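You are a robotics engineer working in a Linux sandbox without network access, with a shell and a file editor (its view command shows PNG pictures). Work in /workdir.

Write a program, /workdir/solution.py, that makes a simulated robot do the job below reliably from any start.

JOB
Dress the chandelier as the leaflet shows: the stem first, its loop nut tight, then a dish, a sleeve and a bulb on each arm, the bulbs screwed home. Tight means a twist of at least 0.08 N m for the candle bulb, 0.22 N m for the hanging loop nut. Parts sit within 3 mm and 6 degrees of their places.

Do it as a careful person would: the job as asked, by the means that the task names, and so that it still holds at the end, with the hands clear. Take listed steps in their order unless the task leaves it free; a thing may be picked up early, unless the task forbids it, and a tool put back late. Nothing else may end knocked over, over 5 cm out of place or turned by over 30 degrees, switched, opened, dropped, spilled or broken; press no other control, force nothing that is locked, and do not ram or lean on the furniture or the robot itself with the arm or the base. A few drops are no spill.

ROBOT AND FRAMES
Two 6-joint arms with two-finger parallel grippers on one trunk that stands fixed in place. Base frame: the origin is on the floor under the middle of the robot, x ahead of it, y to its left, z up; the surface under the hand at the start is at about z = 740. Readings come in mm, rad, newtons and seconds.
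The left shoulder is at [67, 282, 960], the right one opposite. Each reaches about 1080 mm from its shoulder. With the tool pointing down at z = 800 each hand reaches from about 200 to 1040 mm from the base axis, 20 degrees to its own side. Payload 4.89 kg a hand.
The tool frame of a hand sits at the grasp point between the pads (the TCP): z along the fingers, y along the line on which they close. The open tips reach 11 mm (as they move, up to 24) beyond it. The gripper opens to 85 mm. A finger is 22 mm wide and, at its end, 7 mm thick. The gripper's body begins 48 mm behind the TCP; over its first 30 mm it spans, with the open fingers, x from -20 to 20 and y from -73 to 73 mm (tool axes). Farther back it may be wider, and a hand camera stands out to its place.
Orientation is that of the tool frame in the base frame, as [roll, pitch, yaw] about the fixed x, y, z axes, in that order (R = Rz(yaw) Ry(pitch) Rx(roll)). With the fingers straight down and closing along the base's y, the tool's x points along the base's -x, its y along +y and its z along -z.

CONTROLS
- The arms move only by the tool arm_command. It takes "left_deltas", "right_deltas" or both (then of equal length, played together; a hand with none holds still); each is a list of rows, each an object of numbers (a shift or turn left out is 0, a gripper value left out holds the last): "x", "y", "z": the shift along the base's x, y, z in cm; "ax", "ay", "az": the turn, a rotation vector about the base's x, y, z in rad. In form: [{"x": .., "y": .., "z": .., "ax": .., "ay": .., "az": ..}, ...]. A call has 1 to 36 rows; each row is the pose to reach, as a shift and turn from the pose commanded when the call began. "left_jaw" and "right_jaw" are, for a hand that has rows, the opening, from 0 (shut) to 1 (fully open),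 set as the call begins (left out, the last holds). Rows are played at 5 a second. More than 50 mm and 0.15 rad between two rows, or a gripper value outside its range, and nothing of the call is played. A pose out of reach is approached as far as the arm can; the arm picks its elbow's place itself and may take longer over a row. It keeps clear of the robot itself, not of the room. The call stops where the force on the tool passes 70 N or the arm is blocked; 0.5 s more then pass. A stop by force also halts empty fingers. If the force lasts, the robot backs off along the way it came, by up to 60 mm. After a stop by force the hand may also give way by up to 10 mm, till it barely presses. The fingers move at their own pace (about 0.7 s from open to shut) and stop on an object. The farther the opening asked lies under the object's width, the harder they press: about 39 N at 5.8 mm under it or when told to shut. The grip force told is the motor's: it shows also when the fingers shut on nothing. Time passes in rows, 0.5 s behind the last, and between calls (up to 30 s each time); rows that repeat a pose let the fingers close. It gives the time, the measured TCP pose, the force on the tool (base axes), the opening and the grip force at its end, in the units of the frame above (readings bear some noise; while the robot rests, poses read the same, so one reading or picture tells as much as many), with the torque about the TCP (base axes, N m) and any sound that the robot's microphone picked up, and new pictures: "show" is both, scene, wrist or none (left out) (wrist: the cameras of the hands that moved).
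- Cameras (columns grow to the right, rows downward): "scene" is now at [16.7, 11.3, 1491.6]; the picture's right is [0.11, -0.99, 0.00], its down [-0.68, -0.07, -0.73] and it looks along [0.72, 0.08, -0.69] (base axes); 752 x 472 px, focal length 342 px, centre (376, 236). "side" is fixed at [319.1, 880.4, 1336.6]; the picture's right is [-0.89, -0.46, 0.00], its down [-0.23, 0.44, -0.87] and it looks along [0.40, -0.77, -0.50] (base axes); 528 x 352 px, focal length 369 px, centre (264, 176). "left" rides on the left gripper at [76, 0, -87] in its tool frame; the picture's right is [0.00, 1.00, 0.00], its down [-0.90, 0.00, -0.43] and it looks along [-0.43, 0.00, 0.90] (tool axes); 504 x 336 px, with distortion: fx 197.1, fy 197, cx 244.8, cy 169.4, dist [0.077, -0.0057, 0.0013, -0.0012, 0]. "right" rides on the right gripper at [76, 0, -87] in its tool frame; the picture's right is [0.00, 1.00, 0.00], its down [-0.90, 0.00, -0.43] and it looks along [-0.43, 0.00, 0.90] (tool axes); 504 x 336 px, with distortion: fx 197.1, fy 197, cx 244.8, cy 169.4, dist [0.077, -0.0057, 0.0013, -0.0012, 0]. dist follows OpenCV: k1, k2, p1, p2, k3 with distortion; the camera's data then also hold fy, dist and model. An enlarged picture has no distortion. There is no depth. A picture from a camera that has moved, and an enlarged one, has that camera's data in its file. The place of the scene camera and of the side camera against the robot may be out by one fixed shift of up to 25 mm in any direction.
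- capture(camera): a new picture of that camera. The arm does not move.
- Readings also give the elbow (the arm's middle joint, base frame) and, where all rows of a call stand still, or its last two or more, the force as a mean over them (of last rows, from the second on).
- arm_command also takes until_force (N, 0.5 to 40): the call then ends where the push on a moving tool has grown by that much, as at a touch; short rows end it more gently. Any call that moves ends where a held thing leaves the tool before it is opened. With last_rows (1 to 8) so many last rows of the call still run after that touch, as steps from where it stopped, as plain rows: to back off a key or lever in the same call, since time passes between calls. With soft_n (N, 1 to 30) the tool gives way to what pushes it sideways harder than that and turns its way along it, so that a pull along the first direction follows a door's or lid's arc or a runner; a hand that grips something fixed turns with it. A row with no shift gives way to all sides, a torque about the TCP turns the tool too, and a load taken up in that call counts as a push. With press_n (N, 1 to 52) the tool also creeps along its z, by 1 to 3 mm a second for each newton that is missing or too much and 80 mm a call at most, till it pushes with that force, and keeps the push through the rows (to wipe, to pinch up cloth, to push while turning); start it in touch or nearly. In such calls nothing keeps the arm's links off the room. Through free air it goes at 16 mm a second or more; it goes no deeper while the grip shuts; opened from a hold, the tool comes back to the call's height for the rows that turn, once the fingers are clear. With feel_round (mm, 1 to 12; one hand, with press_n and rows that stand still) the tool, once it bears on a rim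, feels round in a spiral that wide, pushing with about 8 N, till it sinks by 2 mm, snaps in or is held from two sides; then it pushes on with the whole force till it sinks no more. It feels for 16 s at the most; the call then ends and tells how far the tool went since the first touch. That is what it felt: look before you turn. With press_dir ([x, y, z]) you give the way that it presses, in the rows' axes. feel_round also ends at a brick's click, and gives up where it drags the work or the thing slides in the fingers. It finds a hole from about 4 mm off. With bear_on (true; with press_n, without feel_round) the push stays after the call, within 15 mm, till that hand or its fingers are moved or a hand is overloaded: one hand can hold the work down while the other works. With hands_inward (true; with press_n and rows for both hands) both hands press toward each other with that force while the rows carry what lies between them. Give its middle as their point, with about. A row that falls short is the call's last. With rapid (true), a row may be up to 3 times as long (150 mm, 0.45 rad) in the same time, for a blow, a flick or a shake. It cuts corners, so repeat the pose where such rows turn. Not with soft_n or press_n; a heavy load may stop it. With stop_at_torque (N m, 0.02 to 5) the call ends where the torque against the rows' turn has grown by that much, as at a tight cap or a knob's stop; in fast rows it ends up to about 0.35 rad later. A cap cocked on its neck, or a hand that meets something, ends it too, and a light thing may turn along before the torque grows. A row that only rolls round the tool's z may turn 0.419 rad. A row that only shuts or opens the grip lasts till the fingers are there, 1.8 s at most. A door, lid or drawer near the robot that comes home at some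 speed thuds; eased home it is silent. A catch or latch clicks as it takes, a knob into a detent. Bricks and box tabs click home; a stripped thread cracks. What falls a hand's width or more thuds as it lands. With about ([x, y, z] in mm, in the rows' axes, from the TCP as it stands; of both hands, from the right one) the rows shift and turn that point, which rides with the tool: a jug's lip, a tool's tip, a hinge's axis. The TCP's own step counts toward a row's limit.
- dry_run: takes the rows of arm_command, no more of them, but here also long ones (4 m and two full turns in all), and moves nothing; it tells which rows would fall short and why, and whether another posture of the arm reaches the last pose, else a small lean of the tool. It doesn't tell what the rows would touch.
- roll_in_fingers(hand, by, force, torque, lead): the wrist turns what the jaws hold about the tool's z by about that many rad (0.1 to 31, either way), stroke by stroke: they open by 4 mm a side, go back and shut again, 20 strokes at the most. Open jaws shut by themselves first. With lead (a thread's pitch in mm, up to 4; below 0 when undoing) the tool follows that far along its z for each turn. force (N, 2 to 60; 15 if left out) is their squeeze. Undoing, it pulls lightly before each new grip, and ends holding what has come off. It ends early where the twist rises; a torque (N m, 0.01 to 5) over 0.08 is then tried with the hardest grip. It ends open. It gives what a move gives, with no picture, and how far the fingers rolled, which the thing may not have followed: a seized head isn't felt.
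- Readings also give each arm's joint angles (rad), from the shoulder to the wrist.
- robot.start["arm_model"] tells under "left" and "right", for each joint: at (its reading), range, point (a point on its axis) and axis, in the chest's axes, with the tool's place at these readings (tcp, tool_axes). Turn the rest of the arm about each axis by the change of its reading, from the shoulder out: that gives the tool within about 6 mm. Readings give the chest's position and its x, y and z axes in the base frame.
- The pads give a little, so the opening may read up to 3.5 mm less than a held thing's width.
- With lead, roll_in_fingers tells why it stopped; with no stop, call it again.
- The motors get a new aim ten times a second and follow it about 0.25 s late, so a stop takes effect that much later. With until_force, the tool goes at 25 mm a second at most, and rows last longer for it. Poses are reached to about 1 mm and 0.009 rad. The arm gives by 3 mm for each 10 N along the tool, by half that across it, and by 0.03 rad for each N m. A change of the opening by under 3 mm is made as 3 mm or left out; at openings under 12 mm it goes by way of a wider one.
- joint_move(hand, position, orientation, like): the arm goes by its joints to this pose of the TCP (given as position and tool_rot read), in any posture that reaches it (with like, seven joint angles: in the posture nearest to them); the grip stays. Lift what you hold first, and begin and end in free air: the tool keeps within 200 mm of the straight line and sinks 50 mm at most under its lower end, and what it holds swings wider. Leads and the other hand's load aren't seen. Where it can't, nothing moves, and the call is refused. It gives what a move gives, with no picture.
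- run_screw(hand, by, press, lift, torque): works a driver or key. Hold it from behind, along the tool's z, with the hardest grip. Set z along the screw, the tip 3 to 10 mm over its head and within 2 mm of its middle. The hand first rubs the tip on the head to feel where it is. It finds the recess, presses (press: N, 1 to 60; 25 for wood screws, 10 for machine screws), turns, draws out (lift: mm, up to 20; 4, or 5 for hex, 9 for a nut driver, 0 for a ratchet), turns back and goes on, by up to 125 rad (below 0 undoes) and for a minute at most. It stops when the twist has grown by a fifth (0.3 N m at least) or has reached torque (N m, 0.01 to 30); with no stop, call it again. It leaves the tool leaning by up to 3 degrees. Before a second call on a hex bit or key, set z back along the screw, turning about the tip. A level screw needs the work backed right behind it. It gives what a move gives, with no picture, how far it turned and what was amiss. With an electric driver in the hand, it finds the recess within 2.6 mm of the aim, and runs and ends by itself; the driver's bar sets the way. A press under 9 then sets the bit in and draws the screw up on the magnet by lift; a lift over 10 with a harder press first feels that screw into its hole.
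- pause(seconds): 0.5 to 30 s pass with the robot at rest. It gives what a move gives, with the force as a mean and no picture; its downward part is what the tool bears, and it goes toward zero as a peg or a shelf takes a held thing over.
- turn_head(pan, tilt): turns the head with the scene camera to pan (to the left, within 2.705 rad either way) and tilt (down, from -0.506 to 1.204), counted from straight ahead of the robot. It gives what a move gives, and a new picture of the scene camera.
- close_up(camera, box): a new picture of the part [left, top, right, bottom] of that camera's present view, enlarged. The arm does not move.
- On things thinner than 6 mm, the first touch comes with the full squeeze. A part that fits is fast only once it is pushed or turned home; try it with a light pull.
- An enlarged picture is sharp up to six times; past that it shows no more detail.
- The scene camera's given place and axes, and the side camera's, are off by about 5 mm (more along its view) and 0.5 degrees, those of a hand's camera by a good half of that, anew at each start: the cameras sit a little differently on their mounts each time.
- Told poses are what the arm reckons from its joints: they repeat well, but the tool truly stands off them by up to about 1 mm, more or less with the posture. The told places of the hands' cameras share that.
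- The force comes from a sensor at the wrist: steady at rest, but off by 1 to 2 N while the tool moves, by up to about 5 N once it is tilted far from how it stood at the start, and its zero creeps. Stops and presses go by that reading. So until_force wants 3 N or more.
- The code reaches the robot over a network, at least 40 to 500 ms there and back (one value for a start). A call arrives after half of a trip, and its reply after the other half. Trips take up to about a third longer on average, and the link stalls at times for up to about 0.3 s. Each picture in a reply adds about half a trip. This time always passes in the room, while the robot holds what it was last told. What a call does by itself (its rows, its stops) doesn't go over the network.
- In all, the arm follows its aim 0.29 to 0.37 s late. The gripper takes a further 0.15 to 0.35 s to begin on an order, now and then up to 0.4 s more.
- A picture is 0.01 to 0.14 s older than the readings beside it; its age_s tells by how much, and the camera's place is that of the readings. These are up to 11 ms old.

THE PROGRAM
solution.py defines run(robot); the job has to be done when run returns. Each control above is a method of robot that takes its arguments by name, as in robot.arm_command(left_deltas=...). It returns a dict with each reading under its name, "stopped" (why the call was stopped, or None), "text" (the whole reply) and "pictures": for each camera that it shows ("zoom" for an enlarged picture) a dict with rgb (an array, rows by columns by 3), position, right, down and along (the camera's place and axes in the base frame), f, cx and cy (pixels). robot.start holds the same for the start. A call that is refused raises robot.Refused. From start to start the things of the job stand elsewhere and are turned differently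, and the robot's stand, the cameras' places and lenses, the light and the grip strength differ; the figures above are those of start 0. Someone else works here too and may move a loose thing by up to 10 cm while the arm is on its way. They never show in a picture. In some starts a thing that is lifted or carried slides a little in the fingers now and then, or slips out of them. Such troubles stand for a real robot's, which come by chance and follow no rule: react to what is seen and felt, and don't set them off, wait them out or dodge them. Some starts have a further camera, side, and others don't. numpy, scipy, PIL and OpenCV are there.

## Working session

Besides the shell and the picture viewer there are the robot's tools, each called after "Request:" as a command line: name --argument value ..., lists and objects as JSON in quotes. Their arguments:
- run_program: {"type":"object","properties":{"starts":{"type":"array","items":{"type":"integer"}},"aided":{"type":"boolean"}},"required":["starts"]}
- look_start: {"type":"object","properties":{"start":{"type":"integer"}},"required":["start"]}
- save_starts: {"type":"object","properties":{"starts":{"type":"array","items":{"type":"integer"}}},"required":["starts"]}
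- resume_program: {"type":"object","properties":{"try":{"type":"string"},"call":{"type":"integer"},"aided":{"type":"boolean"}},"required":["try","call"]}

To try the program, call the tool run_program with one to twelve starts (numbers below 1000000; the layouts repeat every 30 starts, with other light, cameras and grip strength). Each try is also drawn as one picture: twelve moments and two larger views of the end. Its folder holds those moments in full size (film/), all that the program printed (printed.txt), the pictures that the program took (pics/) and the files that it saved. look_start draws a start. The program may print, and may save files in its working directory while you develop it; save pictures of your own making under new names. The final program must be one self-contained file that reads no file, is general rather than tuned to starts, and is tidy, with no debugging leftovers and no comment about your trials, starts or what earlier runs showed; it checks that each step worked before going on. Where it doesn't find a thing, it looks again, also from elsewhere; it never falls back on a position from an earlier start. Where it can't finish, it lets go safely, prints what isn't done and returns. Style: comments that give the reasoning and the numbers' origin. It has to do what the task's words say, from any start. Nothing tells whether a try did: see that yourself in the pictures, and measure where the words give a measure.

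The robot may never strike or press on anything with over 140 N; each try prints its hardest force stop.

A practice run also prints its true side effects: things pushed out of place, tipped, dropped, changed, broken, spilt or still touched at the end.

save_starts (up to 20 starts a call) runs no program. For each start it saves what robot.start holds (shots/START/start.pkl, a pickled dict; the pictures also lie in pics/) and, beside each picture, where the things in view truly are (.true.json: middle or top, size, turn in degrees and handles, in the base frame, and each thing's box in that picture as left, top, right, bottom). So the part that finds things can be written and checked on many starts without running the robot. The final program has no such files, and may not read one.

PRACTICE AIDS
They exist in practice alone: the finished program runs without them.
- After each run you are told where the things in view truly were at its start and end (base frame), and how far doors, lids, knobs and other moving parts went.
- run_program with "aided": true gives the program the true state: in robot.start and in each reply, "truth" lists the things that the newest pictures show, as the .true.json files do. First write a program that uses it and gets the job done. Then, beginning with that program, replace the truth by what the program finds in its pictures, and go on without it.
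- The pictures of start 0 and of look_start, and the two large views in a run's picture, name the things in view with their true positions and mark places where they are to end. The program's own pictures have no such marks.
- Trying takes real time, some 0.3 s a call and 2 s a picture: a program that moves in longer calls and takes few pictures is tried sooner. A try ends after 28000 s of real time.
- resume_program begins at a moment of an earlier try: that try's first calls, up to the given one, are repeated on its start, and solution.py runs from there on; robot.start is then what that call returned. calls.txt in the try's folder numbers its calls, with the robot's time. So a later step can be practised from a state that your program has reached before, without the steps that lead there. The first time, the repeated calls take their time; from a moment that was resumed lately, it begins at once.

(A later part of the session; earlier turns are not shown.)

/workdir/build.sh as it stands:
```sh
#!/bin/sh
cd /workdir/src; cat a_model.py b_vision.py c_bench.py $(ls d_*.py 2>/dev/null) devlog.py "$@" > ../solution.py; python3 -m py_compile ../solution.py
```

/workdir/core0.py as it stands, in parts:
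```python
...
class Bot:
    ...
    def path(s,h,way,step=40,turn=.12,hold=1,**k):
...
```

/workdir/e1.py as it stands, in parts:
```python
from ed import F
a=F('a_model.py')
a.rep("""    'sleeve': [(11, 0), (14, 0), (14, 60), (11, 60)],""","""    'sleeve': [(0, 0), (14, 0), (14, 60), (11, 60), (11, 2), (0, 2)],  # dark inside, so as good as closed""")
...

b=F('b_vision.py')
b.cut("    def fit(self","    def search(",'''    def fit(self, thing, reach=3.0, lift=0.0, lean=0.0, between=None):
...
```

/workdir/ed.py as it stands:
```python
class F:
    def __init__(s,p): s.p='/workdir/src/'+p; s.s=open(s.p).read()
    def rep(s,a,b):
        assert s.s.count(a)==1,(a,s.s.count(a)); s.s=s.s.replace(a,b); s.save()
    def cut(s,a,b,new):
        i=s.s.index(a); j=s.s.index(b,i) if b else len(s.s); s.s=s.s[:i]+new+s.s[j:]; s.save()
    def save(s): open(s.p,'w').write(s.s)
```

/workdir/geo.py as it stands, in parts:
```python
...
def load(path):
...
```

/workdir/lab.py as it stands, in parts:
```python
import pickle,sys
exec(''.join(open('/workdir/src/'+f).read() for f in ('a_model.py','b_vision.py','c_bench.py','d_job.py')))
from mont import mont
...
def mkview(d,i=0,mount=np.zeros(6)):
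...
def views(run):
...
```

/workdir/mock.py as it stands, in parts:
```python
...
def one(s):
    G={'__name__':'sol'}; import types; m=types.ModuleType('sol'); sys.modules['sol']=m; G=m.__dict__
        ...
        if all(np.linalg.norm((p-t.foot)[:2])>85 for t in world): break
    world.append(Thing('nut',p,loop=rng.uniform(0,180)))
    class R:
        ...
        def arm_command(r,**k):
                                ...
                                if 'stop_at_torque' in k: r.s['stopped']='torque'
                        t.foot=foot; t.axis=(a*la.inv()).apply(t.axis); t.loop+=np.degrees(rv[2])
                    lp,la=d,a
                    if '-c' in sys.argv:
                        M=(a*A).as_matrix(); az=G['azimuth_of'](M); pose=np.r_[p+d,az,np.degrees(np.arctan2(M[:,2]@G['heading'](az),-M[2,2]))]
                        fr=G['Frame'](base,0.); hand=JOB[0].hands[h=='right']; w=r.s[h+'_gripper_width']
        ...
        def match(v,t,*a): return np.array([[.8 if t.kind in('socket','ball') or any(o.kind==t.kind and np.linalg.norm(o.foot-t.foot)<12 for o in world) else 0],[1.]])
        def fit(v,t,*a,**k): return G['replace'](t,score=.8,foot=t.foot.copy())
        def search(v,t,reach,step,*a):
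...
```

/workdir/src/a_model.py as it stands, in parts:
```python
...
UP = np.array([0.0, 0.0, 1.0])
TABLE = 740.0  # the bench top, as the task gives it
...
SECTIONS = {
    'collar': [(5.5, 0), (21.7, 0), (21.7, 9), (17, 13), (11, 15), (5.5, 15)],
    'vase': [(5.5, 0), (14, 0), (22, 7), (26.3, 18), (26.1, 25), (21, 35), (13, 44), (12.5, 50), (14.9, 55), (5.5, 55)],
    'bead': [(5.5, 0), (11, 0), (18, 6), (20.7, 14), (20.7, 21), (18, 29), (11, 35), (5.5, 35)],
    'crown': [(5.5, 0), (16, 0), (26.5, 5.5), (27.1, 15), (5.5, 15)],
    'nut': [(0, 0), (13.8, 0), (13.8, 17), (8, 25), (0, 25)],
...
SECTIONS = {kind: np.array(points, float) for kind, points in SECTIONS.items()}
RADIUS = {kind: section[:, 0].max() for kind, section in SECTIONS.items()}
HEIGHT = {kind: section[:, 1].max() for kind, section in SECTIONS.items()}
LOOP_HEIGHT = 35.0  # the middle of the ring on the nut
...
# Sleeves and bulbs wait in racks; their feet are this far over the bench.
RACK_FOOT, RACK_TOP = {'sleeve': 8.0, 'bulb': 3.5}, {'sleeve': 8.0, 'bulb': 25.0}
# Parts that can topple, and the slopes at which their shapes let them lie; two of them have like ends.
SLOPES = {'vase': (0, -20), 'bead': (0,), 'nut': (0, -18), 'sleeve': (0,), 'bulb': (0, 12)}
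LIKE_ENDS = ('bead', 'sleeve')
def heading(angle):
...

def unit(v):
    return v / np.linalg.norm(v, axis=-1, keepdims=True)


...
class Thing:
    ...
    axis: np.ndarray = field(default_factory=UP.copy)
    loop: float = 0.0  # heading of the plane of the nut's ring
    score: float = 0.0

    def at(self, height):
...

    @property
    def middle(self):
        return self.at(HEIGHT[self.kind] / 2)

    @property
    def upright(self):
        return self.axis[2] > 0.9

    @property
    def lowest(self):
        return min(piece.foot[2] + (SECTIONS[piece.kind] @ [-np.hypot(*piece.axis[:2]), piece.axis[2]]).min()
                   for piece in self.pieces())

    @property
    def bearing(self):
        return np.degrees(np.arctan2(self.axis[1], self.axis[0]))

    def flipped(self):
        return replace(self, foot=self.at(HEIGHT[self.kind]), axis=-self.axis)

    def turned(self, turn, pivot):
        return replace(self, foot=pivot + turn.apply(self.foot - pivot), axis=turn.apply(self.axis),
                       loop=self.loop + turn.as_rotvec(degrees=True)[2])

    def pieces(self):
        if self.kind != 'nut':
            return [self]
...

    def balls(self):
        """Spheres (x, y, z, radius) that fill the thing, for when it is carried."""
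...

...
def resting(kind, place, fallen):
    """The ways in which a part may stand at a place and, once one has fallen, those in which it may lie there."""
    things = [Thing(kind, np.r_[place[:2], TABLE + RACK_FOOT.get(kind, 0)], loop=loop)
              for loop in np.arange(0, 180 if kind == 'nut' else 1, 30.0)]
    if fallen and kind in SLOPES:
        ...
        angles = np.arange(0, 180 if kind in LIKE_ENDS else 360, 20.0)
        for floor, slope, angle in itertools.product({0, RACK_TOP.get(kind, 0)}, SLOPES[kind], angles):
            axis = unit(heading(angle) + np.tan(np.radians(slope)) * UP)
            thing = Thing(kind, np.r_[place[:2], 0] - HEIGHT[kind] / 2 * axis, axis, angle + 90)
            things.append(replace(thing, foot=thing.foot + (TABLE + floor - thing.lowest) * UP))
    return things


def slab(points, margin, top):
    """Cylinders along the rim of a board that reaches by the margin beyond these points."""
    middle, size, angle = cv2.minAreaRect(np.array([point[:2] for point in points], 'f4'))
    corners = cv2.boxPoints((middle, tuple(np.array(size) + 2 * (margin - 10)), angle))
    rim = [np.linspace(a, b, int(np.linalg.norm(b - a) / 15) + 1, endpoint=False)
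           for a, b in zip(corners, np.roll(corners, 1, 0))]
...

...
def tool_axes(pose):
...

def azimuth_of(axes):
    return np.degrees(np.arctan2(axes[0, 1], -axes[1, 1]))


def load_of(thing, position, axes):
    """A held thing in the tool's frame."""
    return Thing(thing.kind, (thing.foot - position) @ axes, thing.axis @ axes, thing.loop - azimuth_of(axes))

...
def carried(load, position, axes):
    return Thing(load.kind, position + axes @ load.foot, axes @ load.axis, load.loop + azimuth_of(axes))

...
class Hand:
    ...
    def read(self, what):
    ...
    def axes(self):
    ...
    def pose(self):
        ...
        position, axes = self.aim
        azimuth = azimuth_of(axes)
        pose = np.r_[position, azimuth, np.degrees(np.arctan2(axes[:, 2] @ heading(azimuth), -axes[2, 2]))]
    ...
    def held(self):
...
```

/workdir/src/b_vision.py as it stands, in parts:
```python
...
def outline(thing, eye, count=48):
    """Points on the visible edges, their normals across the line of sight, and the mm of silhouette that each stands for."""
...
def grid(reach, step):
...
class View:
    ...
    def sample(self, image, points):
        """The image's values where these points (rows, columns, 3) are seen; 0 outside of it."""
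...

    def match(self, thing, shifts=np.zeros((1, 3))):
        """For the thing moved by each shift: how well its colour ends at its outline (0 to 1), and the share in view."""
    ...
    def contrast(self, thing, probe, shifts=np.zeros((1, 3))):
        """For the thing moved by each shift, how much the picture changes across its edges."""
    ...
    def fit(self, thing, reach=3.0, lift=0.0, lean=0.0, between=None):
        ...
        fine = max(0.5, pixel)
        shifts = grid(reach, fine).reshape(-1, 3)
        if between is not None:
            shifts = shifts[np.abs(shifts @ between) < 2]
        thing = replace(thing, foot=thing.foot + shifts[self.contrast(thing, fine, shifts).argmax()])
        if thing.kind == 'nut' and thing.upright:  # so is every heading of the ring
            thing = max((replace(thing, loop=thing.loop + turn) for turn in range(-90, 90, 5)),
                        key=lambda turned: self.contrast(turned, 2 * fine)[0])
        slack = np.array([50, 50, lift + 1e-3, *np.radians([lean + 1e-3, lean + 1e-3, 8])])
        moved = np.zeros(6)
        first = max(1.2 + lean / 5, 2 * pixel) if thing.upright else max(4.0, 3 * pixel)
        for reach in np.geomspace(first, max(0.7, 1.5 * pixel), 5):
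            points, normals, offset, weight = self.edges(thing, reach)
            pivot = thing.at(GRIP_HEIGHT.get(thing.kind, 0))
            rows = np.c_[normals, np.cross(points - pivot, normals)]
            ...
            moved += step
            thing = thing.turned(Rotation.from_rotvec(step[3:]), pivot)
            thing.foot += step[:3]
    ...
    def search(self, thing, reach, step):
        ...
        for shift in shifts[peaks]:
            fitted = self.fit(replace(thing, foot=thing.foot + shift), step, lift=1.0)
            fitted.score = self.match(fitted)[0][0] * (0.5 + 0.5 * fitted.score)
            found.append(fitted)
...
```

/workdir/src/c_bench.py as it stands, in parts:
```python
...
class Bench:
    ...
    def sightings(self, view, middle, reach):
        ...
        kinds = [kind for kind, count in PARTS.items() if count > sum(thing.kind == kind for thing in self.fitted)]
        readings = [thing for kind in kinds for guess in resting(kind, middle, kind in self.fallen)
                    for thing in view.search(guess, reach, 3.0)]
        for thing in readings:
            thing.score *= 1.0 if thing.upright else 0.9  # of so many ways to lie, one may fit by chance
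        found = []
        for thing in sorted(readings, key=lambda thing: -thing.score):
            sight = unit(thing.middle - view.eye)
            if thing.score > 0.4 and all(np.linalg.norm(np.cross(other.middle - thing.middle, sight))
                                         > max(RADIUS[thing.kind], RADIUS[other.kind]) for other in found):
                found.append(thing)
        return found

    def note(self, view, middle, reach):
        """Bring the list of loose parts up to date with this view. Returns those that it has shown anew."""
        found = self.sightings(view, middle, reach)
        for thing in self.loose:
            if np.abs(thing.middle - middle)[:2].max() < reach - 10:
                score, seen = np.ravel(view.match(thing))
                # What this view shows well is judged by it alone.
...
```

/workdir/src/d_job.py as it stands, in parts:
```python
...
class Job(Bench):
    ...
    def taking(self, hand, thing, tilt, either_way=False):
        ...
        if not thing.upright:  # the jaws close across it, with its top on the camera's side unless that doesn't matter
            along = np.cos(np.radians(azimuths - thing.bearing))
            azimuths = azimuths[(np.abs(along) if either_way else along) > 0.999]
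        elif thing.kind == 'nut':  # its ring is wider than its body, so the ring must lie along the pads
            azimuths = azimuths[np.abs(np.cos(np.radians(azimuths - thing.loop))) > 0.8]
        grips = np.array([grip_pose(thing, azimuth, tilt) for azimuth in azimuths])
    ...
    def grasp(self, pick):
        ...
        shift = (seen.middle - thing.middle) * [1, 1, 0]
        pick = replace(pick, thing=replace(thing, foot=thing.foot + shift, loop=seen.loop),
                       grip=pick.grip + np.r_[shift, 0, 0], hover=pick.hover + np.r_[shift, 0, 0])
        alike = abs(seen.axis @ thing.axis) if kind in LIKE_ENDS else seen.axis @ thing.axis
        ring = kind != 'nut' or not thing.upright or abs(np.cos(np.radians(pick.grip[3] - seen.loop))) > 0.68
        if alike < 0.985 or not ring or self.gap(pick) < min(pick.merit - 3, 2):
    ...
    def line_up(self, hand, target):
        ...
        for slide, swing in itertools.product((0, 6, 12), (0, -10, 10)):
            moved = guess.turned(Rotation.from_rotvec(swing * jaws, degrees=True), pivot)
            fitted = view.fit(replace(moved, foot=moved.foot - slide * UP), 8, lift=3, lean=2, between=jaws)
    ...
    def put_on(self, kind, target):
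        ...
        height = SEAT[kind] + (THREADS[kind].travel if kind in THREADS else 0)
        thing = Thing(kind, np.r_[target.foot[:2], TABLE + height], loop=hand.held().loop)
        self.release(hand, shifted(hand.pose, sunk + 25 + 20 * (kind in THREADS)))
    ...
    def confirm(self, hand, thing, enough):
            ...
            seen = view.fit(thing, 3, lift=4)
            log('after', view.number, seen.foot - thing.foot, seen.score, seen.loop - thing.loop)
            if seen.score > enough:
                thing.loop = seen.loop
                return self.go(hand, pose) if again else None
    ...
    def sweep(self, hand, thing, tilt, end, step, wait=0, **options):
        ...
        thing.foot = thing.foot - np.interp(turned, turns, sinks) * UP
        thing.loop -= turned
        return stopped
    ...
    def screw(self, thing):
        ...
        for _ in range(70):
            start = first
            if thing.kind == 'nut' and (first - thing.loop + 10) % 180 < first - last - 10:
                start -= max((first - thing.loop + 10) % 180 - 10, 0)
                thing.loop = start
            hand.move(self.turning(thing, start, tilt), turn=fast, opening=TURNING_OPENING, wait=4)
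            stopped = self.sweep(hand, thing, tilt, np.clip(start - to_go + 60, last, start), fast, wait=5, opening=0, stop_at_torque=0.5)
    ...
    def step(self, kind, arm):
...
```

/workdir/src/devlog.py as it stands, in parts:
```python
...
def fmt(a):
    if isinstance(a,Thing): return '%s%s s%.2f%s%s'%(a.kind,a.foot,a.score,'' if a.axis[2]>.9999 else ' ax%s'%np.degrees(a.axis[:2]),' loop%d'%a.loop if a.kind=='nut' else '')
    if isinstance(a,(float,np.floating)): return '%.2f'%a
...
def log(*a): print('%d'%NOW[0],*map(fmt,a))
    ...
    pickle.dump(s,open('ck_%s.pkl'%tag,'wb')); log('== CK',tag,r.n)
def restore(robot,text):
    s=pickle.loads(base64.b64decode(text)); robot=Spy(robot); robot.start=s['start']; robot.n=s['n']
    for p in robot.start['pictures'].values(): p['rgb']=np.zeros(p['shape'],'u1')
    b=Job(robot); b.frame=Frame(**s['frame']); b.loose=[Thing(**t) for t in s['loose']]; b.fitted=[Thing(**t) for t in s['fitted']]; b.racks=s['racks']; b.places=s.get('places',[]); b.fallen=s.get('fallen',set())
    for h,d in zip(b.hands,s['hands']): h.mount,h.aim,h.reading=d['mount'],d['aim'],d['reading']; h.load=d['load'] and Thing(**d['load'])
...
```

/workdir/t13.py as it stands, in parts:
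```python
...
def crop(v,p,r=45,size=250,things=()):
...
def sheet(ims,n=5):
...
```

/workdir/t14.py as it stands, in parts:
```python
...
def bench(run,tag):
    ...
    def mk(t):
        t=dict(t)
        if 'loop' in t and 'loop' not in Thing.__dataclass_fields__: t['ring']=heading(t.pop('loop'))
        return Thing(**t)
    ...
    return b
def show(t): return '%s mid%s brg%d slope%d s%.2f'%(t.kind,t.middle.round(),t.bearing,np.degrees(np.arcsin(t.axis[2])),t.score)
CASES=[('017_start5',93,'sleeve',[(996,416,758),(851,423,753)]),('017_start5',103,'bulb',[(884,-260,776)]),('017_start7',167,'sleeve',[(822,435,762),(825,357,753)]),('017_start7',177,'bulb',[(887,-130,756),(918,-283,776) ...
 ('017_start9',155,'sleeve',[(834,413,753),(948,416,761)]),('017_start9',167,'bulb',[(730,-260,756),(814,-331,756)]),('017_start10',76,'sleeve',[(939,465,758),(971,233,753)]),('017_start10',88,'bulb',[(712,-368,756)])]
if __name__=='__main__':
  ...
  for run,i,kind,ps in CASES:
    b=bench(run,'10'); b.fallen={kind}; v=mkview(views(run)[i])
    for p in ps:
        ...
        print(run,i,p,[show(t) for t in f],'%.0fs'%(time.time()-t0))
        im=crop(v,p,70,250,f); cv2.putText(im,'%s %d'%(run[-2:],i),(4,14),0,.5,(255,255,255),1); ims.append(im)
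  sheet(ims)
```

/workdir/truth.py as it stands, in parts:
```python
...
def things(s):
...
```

View /workdir/v/a.png

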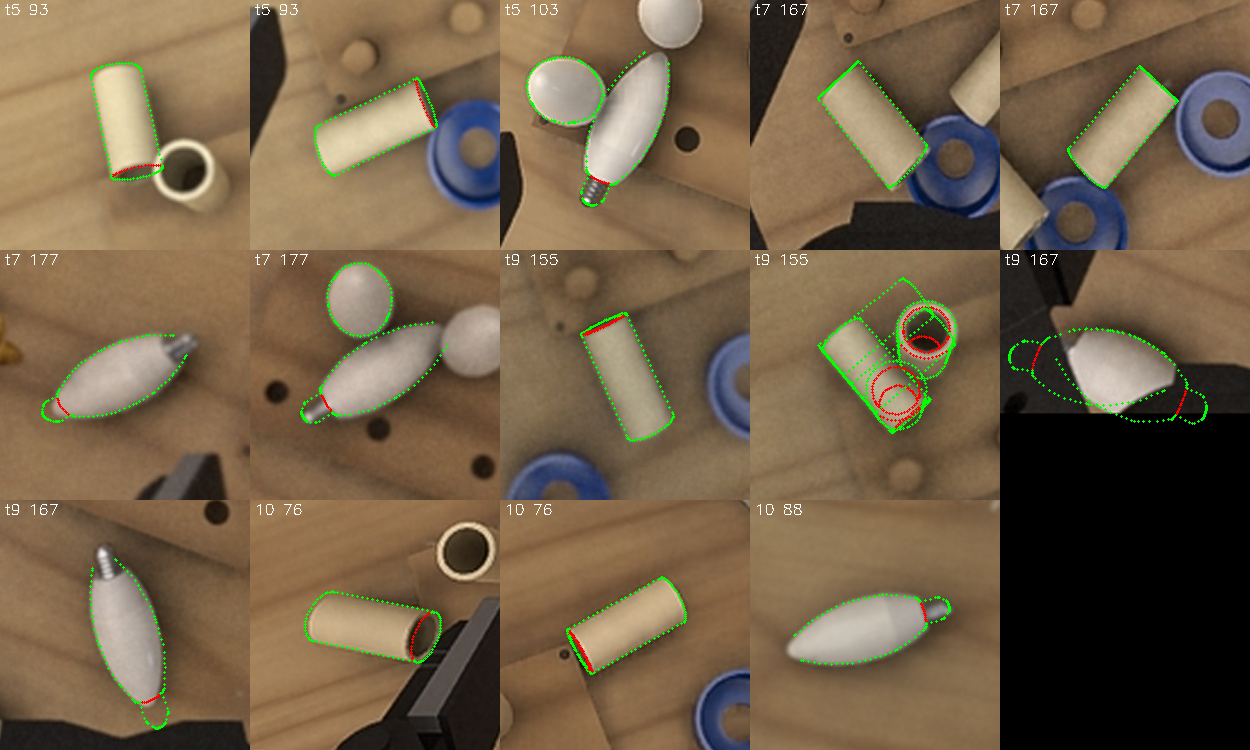

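```bash
cd /workdir && cp -r src src_v2 && python3 - <<'EOF'
from ed import F
a=F('a_model.py')
a.rep("""    loop: float = 0.0  # heading of the plane of the nut's ring
""","""    ring: np.ndarray = field(default_factory=lambda: heading(0.0))  # across the axis, in the plane of the nut's ring
""")
a.rep("""def unit(v):""","""def bearing(vector):
    return np.degrees(np.arctan2(vector[1], vector[0]))


def unit(v):""")
a.cut("""    @property
    def lowest(self):""","""    def balls(self):""",'''    @property
    def lowest(self):
        return max(TABLE, self.underside())

    def underside(self):
        return min(piece.foot[2] + (SECTIONS[piece.kind] @ [-np.hypot(*piece.axis[:2]), piece.axis[2]]).min()
                   for piece in self.pieces())

    def flipped(self):
        return replace(self, foot=self.at(HEIGHT[self.kind]), axis=-self.axis)

    def turned(self, vector, pivot):
        """The thing turned about a point by a rotation vector in degrees."""
        turn = Rotation.from_rotvec(vector, degrees=True).as_matrix()
        return replace(self, foot=pivot + turn @ (self.foot - pivot), axis=turn @ self.axis, ring=turn @ self.ring)

    def pieces(self):
        if self.kind != 'nut':
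            return [self]
        return [self, Thing('loop', self.at(LOOP_HEIGHT), unit(np.cross(self.axis, self.ring)))]

    def spine(self):
        """Points along the axis, from end to end."""
        return self.at(np.linspace(0, HEIGHT[self.kind] + 25 * (self.kind == 'nut'), 12)[:, None])

''')
a.rep("""TABLE + RACK_FOOT.get(kind, 0)], loop=loop)
              for loop in""","""TABLE + RACK_FOOT.get(kind, 0)], ring=heading(angle))
              for angle in""")
a.rep("axis, angle + 90)","axis, heading(angle + 90))")
a.rep("(TABLE + floor - thing.lowest)","(TABLE + floor - thing.underside())")
a.rep("thing.axis @ axes, thing.loop - azimuth_of(axes))","thing.axis @ axes, thing.ring @ axes)")
a.rep("axes @ load.axis, load.loop + azimuth_of(axes))","axes @ load.axis, axes @ load.ring)")
a.rep("""def azimuth_of(axes):
    return np.degrees(np.arctan2(axes[0, 1], -axes[1, 1]))


""","")
a.rep("azimuth = azimuth_of(axes)","azimuth = bearing(axes[:, 1]) + 90")
a.rep("""def slab(points, margin, top):
    \"\"\"Cylinders along the rim of a board that reaches by the margin beyond these points.\"\"\"
    middle, size, angle = cv2.minAreaRect(np.array([point[:2] for point in points], 'f4'))
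    corners = cv2.boxPoints((middle, tuple(np.array(size) + 2 * (margin - 10)), angle))
""","""def board(points, margin):
    \"\"\"The corners of a board that reaches by the margin beyond these points.\"\"\"
    middle, size, angle = cv2.minAreaRect(np.array([point[:2] for point in points], 'f4'))
    return cv2.boxPoints((middle, tuple(np.array(size) + 2 * margin), angle))


def slab(points, margin, top):
    \"\"\"Cylinders along the rim of such a board.\"\"\"
    corners = board(points, margin - 10)
""")
b=F('b_vision.py')
b.cut("""        shifts = grid(reach, fine).reshape(-1, 3)""","""        slack =""","""        shifts = grid(reach, fine).reshape(-1, 3)
        if between is not None:
            shifts = shifts[np.abs(shifts @ between) < 2]
        for _ in range(1 if thing.upright else 2):
            # So are some bearings of a lying thing, and every way in which the nut's ring may face.
            options = [thing.turned(turn * UP, thing.middle) for turn in ((0,) if thing.upright else (-8, -4, 0, 4, 8))]
            contrasts = np.array([self.contrast(option, fine, shifts) for option in options])
            option, shift = np.unravel_index(contrasts.argmax(), contrasts.shape)
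            thing = replace(options[option], foot=options[option].foot + shifts[shift])
            if thing.kind == 'nut':
                thing = max((thing.turned(turn * thing.axis, thing.foot) for turn in range(-90, 90, 5 if thing.upright else 10)),
                            key=lambda turned: self.contrast(turned, 2 * fine)[0])
""")
b.rep("""        first = max(1.2 + lean / 5, 2 * pixel) if thing.upright else max(4.0, 3 * pixel)
""","""        first = max(1.2 + lean / 5 if thing.upright else 2.5, 2 * pixel)
""")
b.rep("thing.turned(Rotation.from_rotvec(step[3:]), pivot)","thing.turned(np.degrees(step[3:]), pivot)")
d=F('d_job.py')
d.rep("azimuths - thing.bearing","azimuths - bearing(thing.axis)")
d.rep("np.abs(np.cos(np.radians(azimuths - thing.loop))) > 0.8","np.abs(heading(azimuths) @ thing.ring) > 0.8")
d.rep("loop=seen.loop)","ring=seen.ring)")
d.rep("abs(np.cos(np.radians(pick.grip[3] - seen.loop))) > 0.68","abs(heading(pick.grip[3]) @ seen.ring) > 0.68")
d.rep("guess.turned(Rotation.from_rotvec(swing * jaws, degrees=True), pivot)","guess.turned(swing * jaws, pivot)")
d.rep("loop=hand.held().loop","ring=hand.held().ring")
d.rep(", seen.loop - thing.loop)",")")
d.rep("thing.loop = seen.loop","thing.ring = seen.ring")
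d.rep("thing.loop -= turned","thing.ring = heading(bearing(thing.ring) - turned)")
d.rep("""            start = first
            if thing.kind == 'nut' and (first - thing.loop + 10) % 180 < first - last - 10:
                start -= max((first - thing.loop + 10) % 180 - 10, 0)
                thing.loop = start
""","""            start, to_flat = first, (first - bearing(thing.ring) + 10) % 180 - 10
            if thing.kind == 'nut' and to_flat < first - last - 20:
                start -= max(to_flat, 0)
                thing.ring = heading(start)
""")
g=F('devlog.py'); g.rep("' loop%d'%a.loop","' ring%d,%d'%(bearing(a.ring),np.degrees(np.arcsin(np.clip(a.ring[2],-1,1))))")
g.rep("' ax%s'%np.degrees(a.axis[:2])","' brg%d slope%d'%(bearing(a.axis),np.degrees(np.arcsin(np.clip(a.axis[2],-1,1))))")
g.rep("def restore(robot,text):","def _th(t):\n    t=dict(t)\n    if 'loop' in t: t['ring']=heading(float(t.pop('loop')))\n    return Thing(**t)\ndef restore(robot,text):")
g.s=g.s.replace("[Thing(**t) for t in","[_th(t) for t in"); g.save()
s=open('mock.py').read()
s=s.replace("loop=rng.uniform(0,180)","ring=G['heading'](rng.uniform(0,180))").replace("t.loop+=np.degrees(rv[2])","t.ring=(a*la.inv()).apply(t.ring)").replace("G['azimuth_of'](M)","G['bearing'](M[:,1])+90")
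open('mock.py','w').write(s)
s=open('t14.py').read().replace("t.bearing","bearing(t.axis)").replace("heading(t.pop('loop'))","heading(float(t.pop('loop')))"); open('t14.py','w').write(s)
EOF
python3 - <<'EOF'
import sys; sys.path.insert(0,'/workdir')
from t14 import *
# check azimuth convention
for az in (0,40,-120): print(az,bearing(tool_axes(np.array([0,0,0,az,30.]))[:,1])+90)
for run,i,kind,ps in CASES:
    if kind!='bulb': continue
    v=mkview(views(run)[i])
    for p in ps:
        rs=sorted([t for g in resting(kind,np.array(p,float),True) if not g.upright for t in v.search(g,20,3.)],key=lambda t:-t.score)
        light=np.log(v.tones[...,0]+6)
        print(run,i,p)
        seen=set()
        for t in rs:
            key=(round(bearing(t.axis)/60),round(t.axis[2]*10),t.lowest>750)
            if key in seen or len(seen)>3: continue
            seen.add(key)
            l=v.sample(light,t.at(np.array([[[6.],[9],[12],[15]],[[76],[79],[82],[85]]]))).mean(1)
            print('   ',show(t),'edge %.2f'%v.fit(t,1,lift=1).score,'cap-tip %.2f'%(l[0]-l[1]))
EOF
```

```text
0 0.0
40 39.99999999999999
-120 240.00000000000003
017_start5 103 (884, -260, 776)
    bulb mid[ 884. -262.  783.] brg-8 slope12 s0.70 edge 0.78 cap-tip -0.12
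    bulb mid[ 884. -261.  782.] brg-6 slope0 s0.70 edge 0.73 cap-tip -0.19
    bulb mid[ 890. -262.  783.] brg176 slope12 s0.59 edge 0.54 cap-tip -0.46
    bulb mid[ 885. -261.  782.] brg171 slope0 s0.50 edge 0.52 cap-tip -0.16
017_start7 177 (887, -130, 756)
    bulb mid[ 883. -128.  758.] brg-45 slope11 s0.66 edge 0.62 cap-tip 0.16
    bulb mid[ 885. -128.  757.] brg-40 slope0 s0.63 edge 0.55 cap-tip 0.20
    bulb mid[ 891. -150.  782.] brg132 slope0 s0.50 edge 0.38 cap-tip -0.69
    bulb mid[ 894. -136.  759.] brg143 slope12 s0.49 edge 0.40 cap-tip -0.56
017_start7 177 (918, -283, 776)
    bulb mid[ 919. -283.  783.] brg-39 slope12 s0.58 edge 0.71 cap-tip 0.16
    bulb mid[ 918. -283.  782.] brg-37 slope0 s0.56 edge 0.62 cap-tip 0.10
    bulb mid[ 923. -287.  783.] brg144 slope11 s0.55 edge 0.49 cap-tip -0.48
    bulb mid[ 924. -287.  782.] brg142 slope0 s0.52 edge 0.50 cap-tip -0.48
017_start9 167 (730, -260, 756)
    bulb mid[ 731. -261.  757.] brg88 slope0 s0.51 edge 0.22 cap-tip -1.56
    bulb mid[ 731. -255.  757.] brg90 slope0 s0.32 edge 0.34 cap-tip -0.83
    bulb mid[ 732. -255.  758.] brg84 slope11 s0.29 edge 0.28 cap-tip -0.58
    bulb mid[ 731. -254.  757.] brg-87 slope0 s0.27 edge 0.29 cap-tip 0.12
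017_start9 167 (814, -331, 756)
    bulb mid[ 811. -334.  759.] brg36 slope11 s0.66 edge 0.58 cap-tip -0.03
    bulb mid[ 819. -327.  758.] brg-141 slope12 s0.61 edge 0.38 cap-tip -0.28
    bulb mid[ 809. -335.  757.] brg40 slope0 s0.61 edge 0.66 cap-tip -0.38
    bulb mid[ 815. -331.  783.] brg32 slope12 s0.55 edge 0.50 cap-tip -0.17
017_start10 88 (712, -368, 756)
    bulb mid[ 710. -365.  758.] brg117 slope12 s0.70 edge 0.83 cap-tip -0.40
    bulb mid[ 710. -365.  757.] brg116 slope0 s0.68 edge 0.84 cap-tip -0.43
    bulb mid[ 705. -365.  782.] brg120 slope0 s0.56 edge 0.56 cap-tip -0.47
    bulb mid[ 706. -364.  783.] brg112 slope12 s0.55 edge 0.70 cap-tip -0.30
```

```bash
cd /workdir && ls src && cat > t15.py <<'EOF'
from t14 import *
ims=[]
for run,i,p,brg in (('017_start7',177,(887,-130,756),138),('017_start9',167,(814,-331,756),-141),('017_start7',177,(918,-283,776),-39),('017_start10',88,(712,-368,756),117)):
    v=mkview(views(run)[i]); p=np.array(p,float)
    for slope in (0,12):
        ax=unit(heading(brg)+np.tan(np.radians(slope))*UP); t=Thing('bulb',p+UP-47*ax,ax)
        f=v.fit(t,6,lift=1); f2=v.fit(t,6,lift=5,lean=6)
        print(run,i,show(f),'match %.2f'%v.match(f)[0][0],'| free',show(f2))
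        ims.append(crop(v,p,60,310,[f]))
sheet(ims,4)
EOF
python3 t15.py
```

```text
a_model.py
b_vision.py
c_bench.py
d_job.py
dev0.py
dev1.py
dev2.py
dev3.py
dev4.py
devlog.py
drop.py
main.py
017_start7 177 bulb mid[ 884. -127.  757.] brg139 slope0 s0.59 match 0.57 | free bulb mid[ 887. -130.  757.] brg134 slope-11 s0.76
017_start7 177 bulb mid[ 883. -126.  757.] brg142 slope11 s0.67 match 0.20 | free bulb mid[ 884. -126.  757.] brg141 slope7 s0.65
017_start9 167 bulb mid[ 812. -333.  757.] brg-146 slope0 s0.50 match 0.65 | free bulb mid[ 813. -332.  752.] brg-145 slope-5 s0.55
017_start9 167 bulb mid[ 810. -334.  757.] brg-133 slope11 s0.49 match 0.25 | free bulb mid[ 810. -334.  755.] brg-134 slope11 s0.49
017_start7 177 bulb mid[ 918. -283.  777.] brg-36 slope0 s0.75 match 0.61 | free bulb mid[ 919. -283.  774.] brg-36 slope8 s0.80
017_start7 177 bulb mid[ 919. -283.  777.] brg-37 slope12 s0.83 match 0.60 | free bulb mid[ 918. -283.  776.] brg-37 slope12 s0.81
017_start10 88 bulb mid[ 710. -365.  757.] brg116 slope0 s0.83 match 0.74 | free bulb mid[ 710. -365.  755.] brg117 slope5 s0.83
017_start10 88 bulb mid[ 710. -365.  757.] brg117 slope11 s0.83 match 0.76 | free bulb mid[ 710. -365.  757.] brg117 slope10 s0.82
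```

View /workdir/v/a.png

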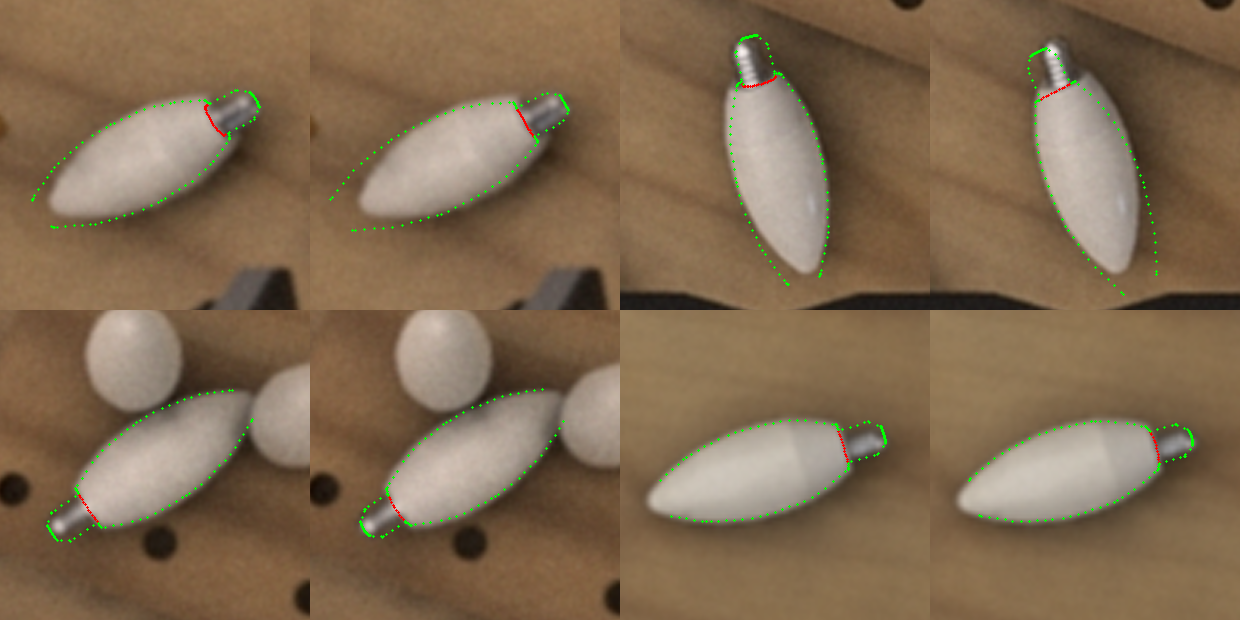

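```bash
cd /workdir && python3 - <<'EOF'
from ed import F
a=F('a_model.py')
a.rep("'bulb': (0, 12)}","'bulb': (-12, 0, 12)}")
a.rep("{'sleeve': 8.0, 'bulb': 25.0}","{'sleeve': 8.0, 'bulb': 21.0}")
b=F('b_vision.py')
b.rep("step, lift=1.0)\n","step, lift=1.0, lean=3.0 * (not thing.upright))\n")
c=F('c_bench.py')
c.cut("""        readings = [thing for kind in kinds""","""    def note(self""",'''        readings = [thing for kind in kinds for guess in resting(kind, middle, kind in self.fallen)
                    for thing in view.search(guess, reach, 3.0) if self.borne(thing, guess.lowest > TABLE + 2)]
        for thing in readings:
            thing.score *= 1.0 if thing.upright else 0.9  # of so many ways to lie, one may fit by chance
        found = []
        for thing in sorted(readings, key=lambda thing: -thing.score):
            if thing.score > 0.4 and not any(view.overlap(thing, other) for other in found):
                found.append(thing)
        return found

    def borne(self, thing, raised):
        """Whether there is a rack under a part that is read as raised, and none under one that is read as on the bench."""
        if thing.kind not in self.racks:
            return True
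        within = cv2.pointPolygonTest(board(self.racks[thing.kind], 25), tuple(thing.middle[:2].tolist()), True)
        return within > -8 if raised else within < 8

''')
b.rep("""    def match(self""",'''    def overlap(self, thing, other):
        """Whether two readings claim the same patch of the picture."""
        sight = unit(thing.middle - self.eye)
        return min(np.linalg.norm(np.cross((a.middle if a.upright else a.spine()[2:-2]) - b.middle, sight), axis=-1).min()
                   for a, b in ((thing, other), (other, thing))) < max(RADIUS[thing.kind], RADIUS[other.kind])

    def match(self''')
EOF
cat >> t14.py <<'EOF'
EOF
python3 - <<'EOF'
import re
s=open('/workdir/t14.py').read()
s=s.replace("('017_start10',88,'bulb',[(712,-368,756)])]","('017_start10',88,'bulb',[(712,-368,756)])]+[('017_start5',i,'nut',[(792,-290,752)]) for i in (36,37,38,41,46,47,55,56)]+[('017_start10',i,'nut',[(760,-391,752)]) for i in (37,38,43)]+[('017_start10',i,'nut',[(878,-152,752)]) for i in (55,56)]+[('014_start25',i,'nut',[(715,-390,752)]) for i in ()]")
s=s.replace("crop(v,p,70,250,f)","crop(v,p,60 if kind!='nut' else 40,180,f)").replace("sheet(ims)","sheet(ims,7)").replace("b.fallen={kind};","b.fallen={kind}; b.fitted=[t for t in b.fitted if t.kind!=kind];")
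open('/workdir/t14.py','w').write(s)
EOF
python3 t14.py | cut -c1-210
```

```text
017_start5 93 (996, 416, 758) ['sleeve mid[999. 416. 751.] brg174 slope5 s0.56'] 3s
017_start5 93 (851, 423, 753) ['sleeve mid[851. 422. 754.] brg92 slope0 s0.52'] 2s
017_start5 103 (884, -260, 776) ['bulb mid[ 883. -261.  779.] brg-7 slope13 s0.69', 'bulb mid[ 890. -227.  791.] brg113 slope90 s0.58'] 11s
017_start7 167 (822, 435, 762) ['sleeve mid[822. 438. 756.] brg23 slope-3 s0.63'] 2s
017_start7 167 (825, 357, 753) ['sleeve mid[825. 358. 754.] brg118 slope0 s0.70'] 2s
017_start7 177 (887, -130, 756) ['bulb mid[ 887. -131.  759.] brg134 slope-12 s0.63'] 6s
017_start7 177 (918, -283, 776) ['bulb mid[ 951. -263.  791.] brg17 slope89 s0.69', 'bulb mid[ 919. -283.  779.] brg-38 slope12 s0.52'] 13s
017_start9 155 (834, 413, 753) ['sleeve mid[833. 414. 756.] brg3 slope-5 s0.63'] 2s
017_start9 155 (948, 416, 761) ['sleeve mid[948. 416. 761.] brg20 slope3 s0.68', 'sleeve mid[952. 386. 778.] brg173 slope90 s0.63', 'sleeve mid[971. 407. 762.] brg110 slope0 s0.41'] 2s
017_start9 167 (730, -260, 756) ['bulb mid[ 732. -258.  759.] brg99 slope-12 s0.50'] 4s
017_start9 167 (814, -331, 756) ['bulb mid[ 815. -331.  759.] brg-143 slope-12 s0.64'] 6s
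017_start10 76 (939, 465, 758) ['sleeve mid[938. 466. 756.] brg60 slope-6 s0.70'] 3s
017_start10 76 (971, 233, 753) ['sleeve mid[971. 233. 754.] brg101 slope0 s0.71'] 2s
017_start10 88 (712, -368, 756) ['bulb mid[ 710. -366.  758.] brg115 slope-5 s0.64'] 6s
017_start5 36 (792, -290, 752) ['nut mid[ 797. -292.  753.] brg141 slope-2 s0.75'] 6s
017_start5 37 (792, -290, 752) ['nut mid[ 798. -291.  753.] brg140 slope-3 s0.74'] 8s
017_start5 38 (792, -290, 752) ['nut mid[ 797. -291.  754.] brg142 slope-1 s0.69', 'nut mid[ 783. -299.  754.] brg96 slope-19 s0.41'] 10s
017_start5 41 (792, -290, 752) ['nut mid[ 797. -291.  754.] brg142 slope0 s0.60'] 8s
017_start5 46 (792, -290, 752) ['nut mid[ 798. -292.  754.] brg-24 slope-20 s0.63'] 7s
017_start5 47 (792, -290, 752) ['nut mid[ 792. -289.  755.] brg153 slope-13 s0.62'] 8s
017_start5 55 (792, -290, 752) ['nut mid[ 796. -290.  754.] brg-14 slope-20 s0.57'] 7s
017_start5 56 (792, -290, 752) ['nut mid[ 789. -289.  754.] brg168 slope0 s0.73'] 9s
017_start10 37 (760, -391, 752) ['nut mid[ 761. -390.  752.] brg162 slope89 s0.60'] 8s
017_start10 38 (760, -391, 752) ['nut mid[ 758. -392.  754.] brg-139 slope-17 s0.59'] 8s
017_start10 43 (760, -391, 752) ['nut mid[ 760. -391.  754.] brg-144 slope-1 s0.74'] 8s
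017_start10 55 (878, -152, 752) ['nut mid[ 871. -150.  754.] brg-32 slope-16 s0.75'] 11s
017_start10 56 (878, -152, 752) ['nut mid[ 874. -150.  754.] brg-31 slope-17 s0.62'] 12s
```

View /workdir/v/a.png

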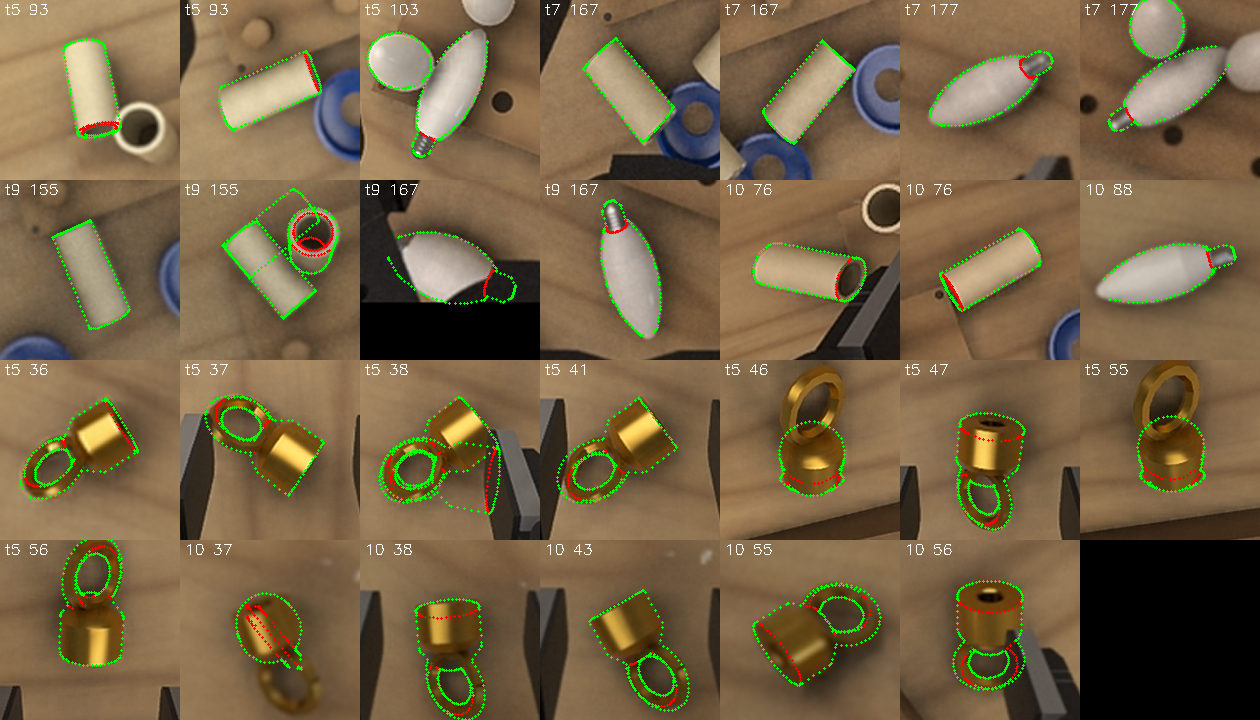

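```bash
cd /workdir && python3 - <<'EOF'
from ed import F
a=F('a_model.py')
a.cut("""        for floor, slope, angle in itertools""","""    return things""","""        rolls = (0, -40, 40) if kind == 'nut' else (0,)
        for floor, slope, angle, roll in itertools.product({0, RACK_TOP.get(kind, 0)}, SLOPES[kind], angles, rolls):
            if not (slope and roll):  # a nut tips toward its ring only where that lies flat
                axis = unit(heading(angle) + np.tan(np.radians(slope)) * UP)
                thing = Thing(kind, np.r_[place[:2], 0] - HEIGHT[kind] / 2 * axis, axis, heading(angle + 90))
                thing = thing.turned(roll * axis, thing.foot)
                things.append(replace(thing, foot=thing.foot + (TABLE + floor - thing.underside()) * UP))
""")
a.cut("""    def spine(self):""","""    def balls""",'''    def core(self):
        """Its middle if it stands, or else points along the inner part of its axis."""
        shares = np.array([[0.5]]) if self.upright else np.linspace(0.2, 0.8, 7)[:, None]
        return self.at(shares * (HEIGHT[self.kind] + 25 * (self.kind == 'nut' and not self.upright)))

''')
b=F('b_vision.py')
b.cut("""        sight = unit(thing.middle - self.eye)
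        return min(""","""    def match""","""        apart = np.cross(thing.core()[:, None] - other.core(), unit(thing.middle - self.eye))
        return np.linalg.norm(apart, axis=-1).min() < max(RADIUS[thing.kind], RADIUS[other.kind])

""")
EOF
cat > t16.py <<'EOF'
from t14 import *
for run,i,kind,ps in CASES:
    if kind!='nut' or i not in (46,55,37,38,47): continue
    v=mkview(views(run)[i]); p=np.array(ps[0],float)
    rs=sorted([t for g in resting(kind,p,True) for t in v.search(g,30,3.)],key=lambda t:-t.score)
    print(run,i); seen=set()
    for t in rs:
        key=(round(bearing(t.axis)/40)*(not t.upright),round(t.axis[2]*4))
        if key in seen or len(seen)>3: continue
        seen.add(key); print('   ',show(t),'L %.0f'%outline(t,v.eye,32)[2].sum())
EOF
python3 t16.py
```

```text
017_start5 37
    nut mid[ 798. -291.  753.] brg140 slope-3 s0.82 L 312
    nut mid[ 796. -290.  754.] brg140 slope-17 s0.63 L 291
    nut mid[ 792. -293.  754.] brg128 slope-18 s0.47 L 283
    nut mid[ 778. -279.  752.] brg-150 slope89 s0.43 L 165
017_start5 38
    nut mid[ 797. -291.  753.] brg140 slope-3 s0.81 L 278
    nut mid[ 793. -294.  755.] brg125 slope-16 s0.58 L 290
    nut mid[ 799. -292.  752.] brg-120 slope89 s0.52 L 182
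    nut mid[ 799. -292.  754.] brg143 slope-19 s0.48 L 311
017_start5 46
    nut mid[ 798. -292.  754.] brg-24 slope-20 s0.70 L 194
    nut mid[ 792. -289.  754.] brg154 slope-2 s0.70 L 276
    nut mid[ 798. -291.  754.] brg-19 slope-20 s0.59 L 194
    nut mid[ 792. -289.  754.] brg148 slope-17 s0.45 L 283
017_start5 47
    nut mid[ 793. -290.  754.] brg153 slope0 s0.80 L 320
    nut mid[ 792. -289.  755.] brg153 slope-13 s0.69 L 325
    nut mid[ 795. -292.  753.] brg-94 slope89 s0.53 L 179
    nut mid[ 795. -277.  754.] brg-168 slope1 s0.45 L 328
017_start5 55
    nut mid[ 789. -289.  754.] brg167 slope-3 s0.70 L 281
    nut mid[ 796. -290.  754.] brg-14 slope-20 s0.64 L 197
    nut mid[ 789. -289.  754.] brg175 slope-17 s0.46 L 242
    nut mid[ 795. -291.  754.] brg-21 slope-20 s0.45 L 197
017_start10 37
    nut mid[ 759. -391.  754.] brg-138 slope-2 s0.85 L 304
    nut mid[ 761. -390.  752.] brg162 slope89 s0.60 L 179
    nut mid[ 760. -396.  755.] brg-150 slope-17 s0.55 L 300
    nut mid[ 763. -394.  754.] brg-151 slope0 s0.49 L 299
017_start10 38
    nut mid[ 760. -391.  753.] brg-139 slope-2 s0.84 L 317
    nut mid[ 758. -392.  754.] brg-139 slope-17 s0.66 L 313
    nut mid[ 760. -395.  754.] brg-149 slope-18 s0.52 L 291
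    nut mid[ 760. -390.  752.] brg127 slope89 s0.47 L 162
017_start10 55
    nut mid[ 871. -150.  754.] brg-32 slope-16 s0.83 L 278
    nut mid[ 871. -148.  753.] brg-40 slope-5 s0.76 L 304
    nut mid[ 880. -142.  755.] brg-63 slope-17 s0.61 L 283
    nut mid[ 877. -144.  753.] brg-63 slope-4 s0.60 L 279
```

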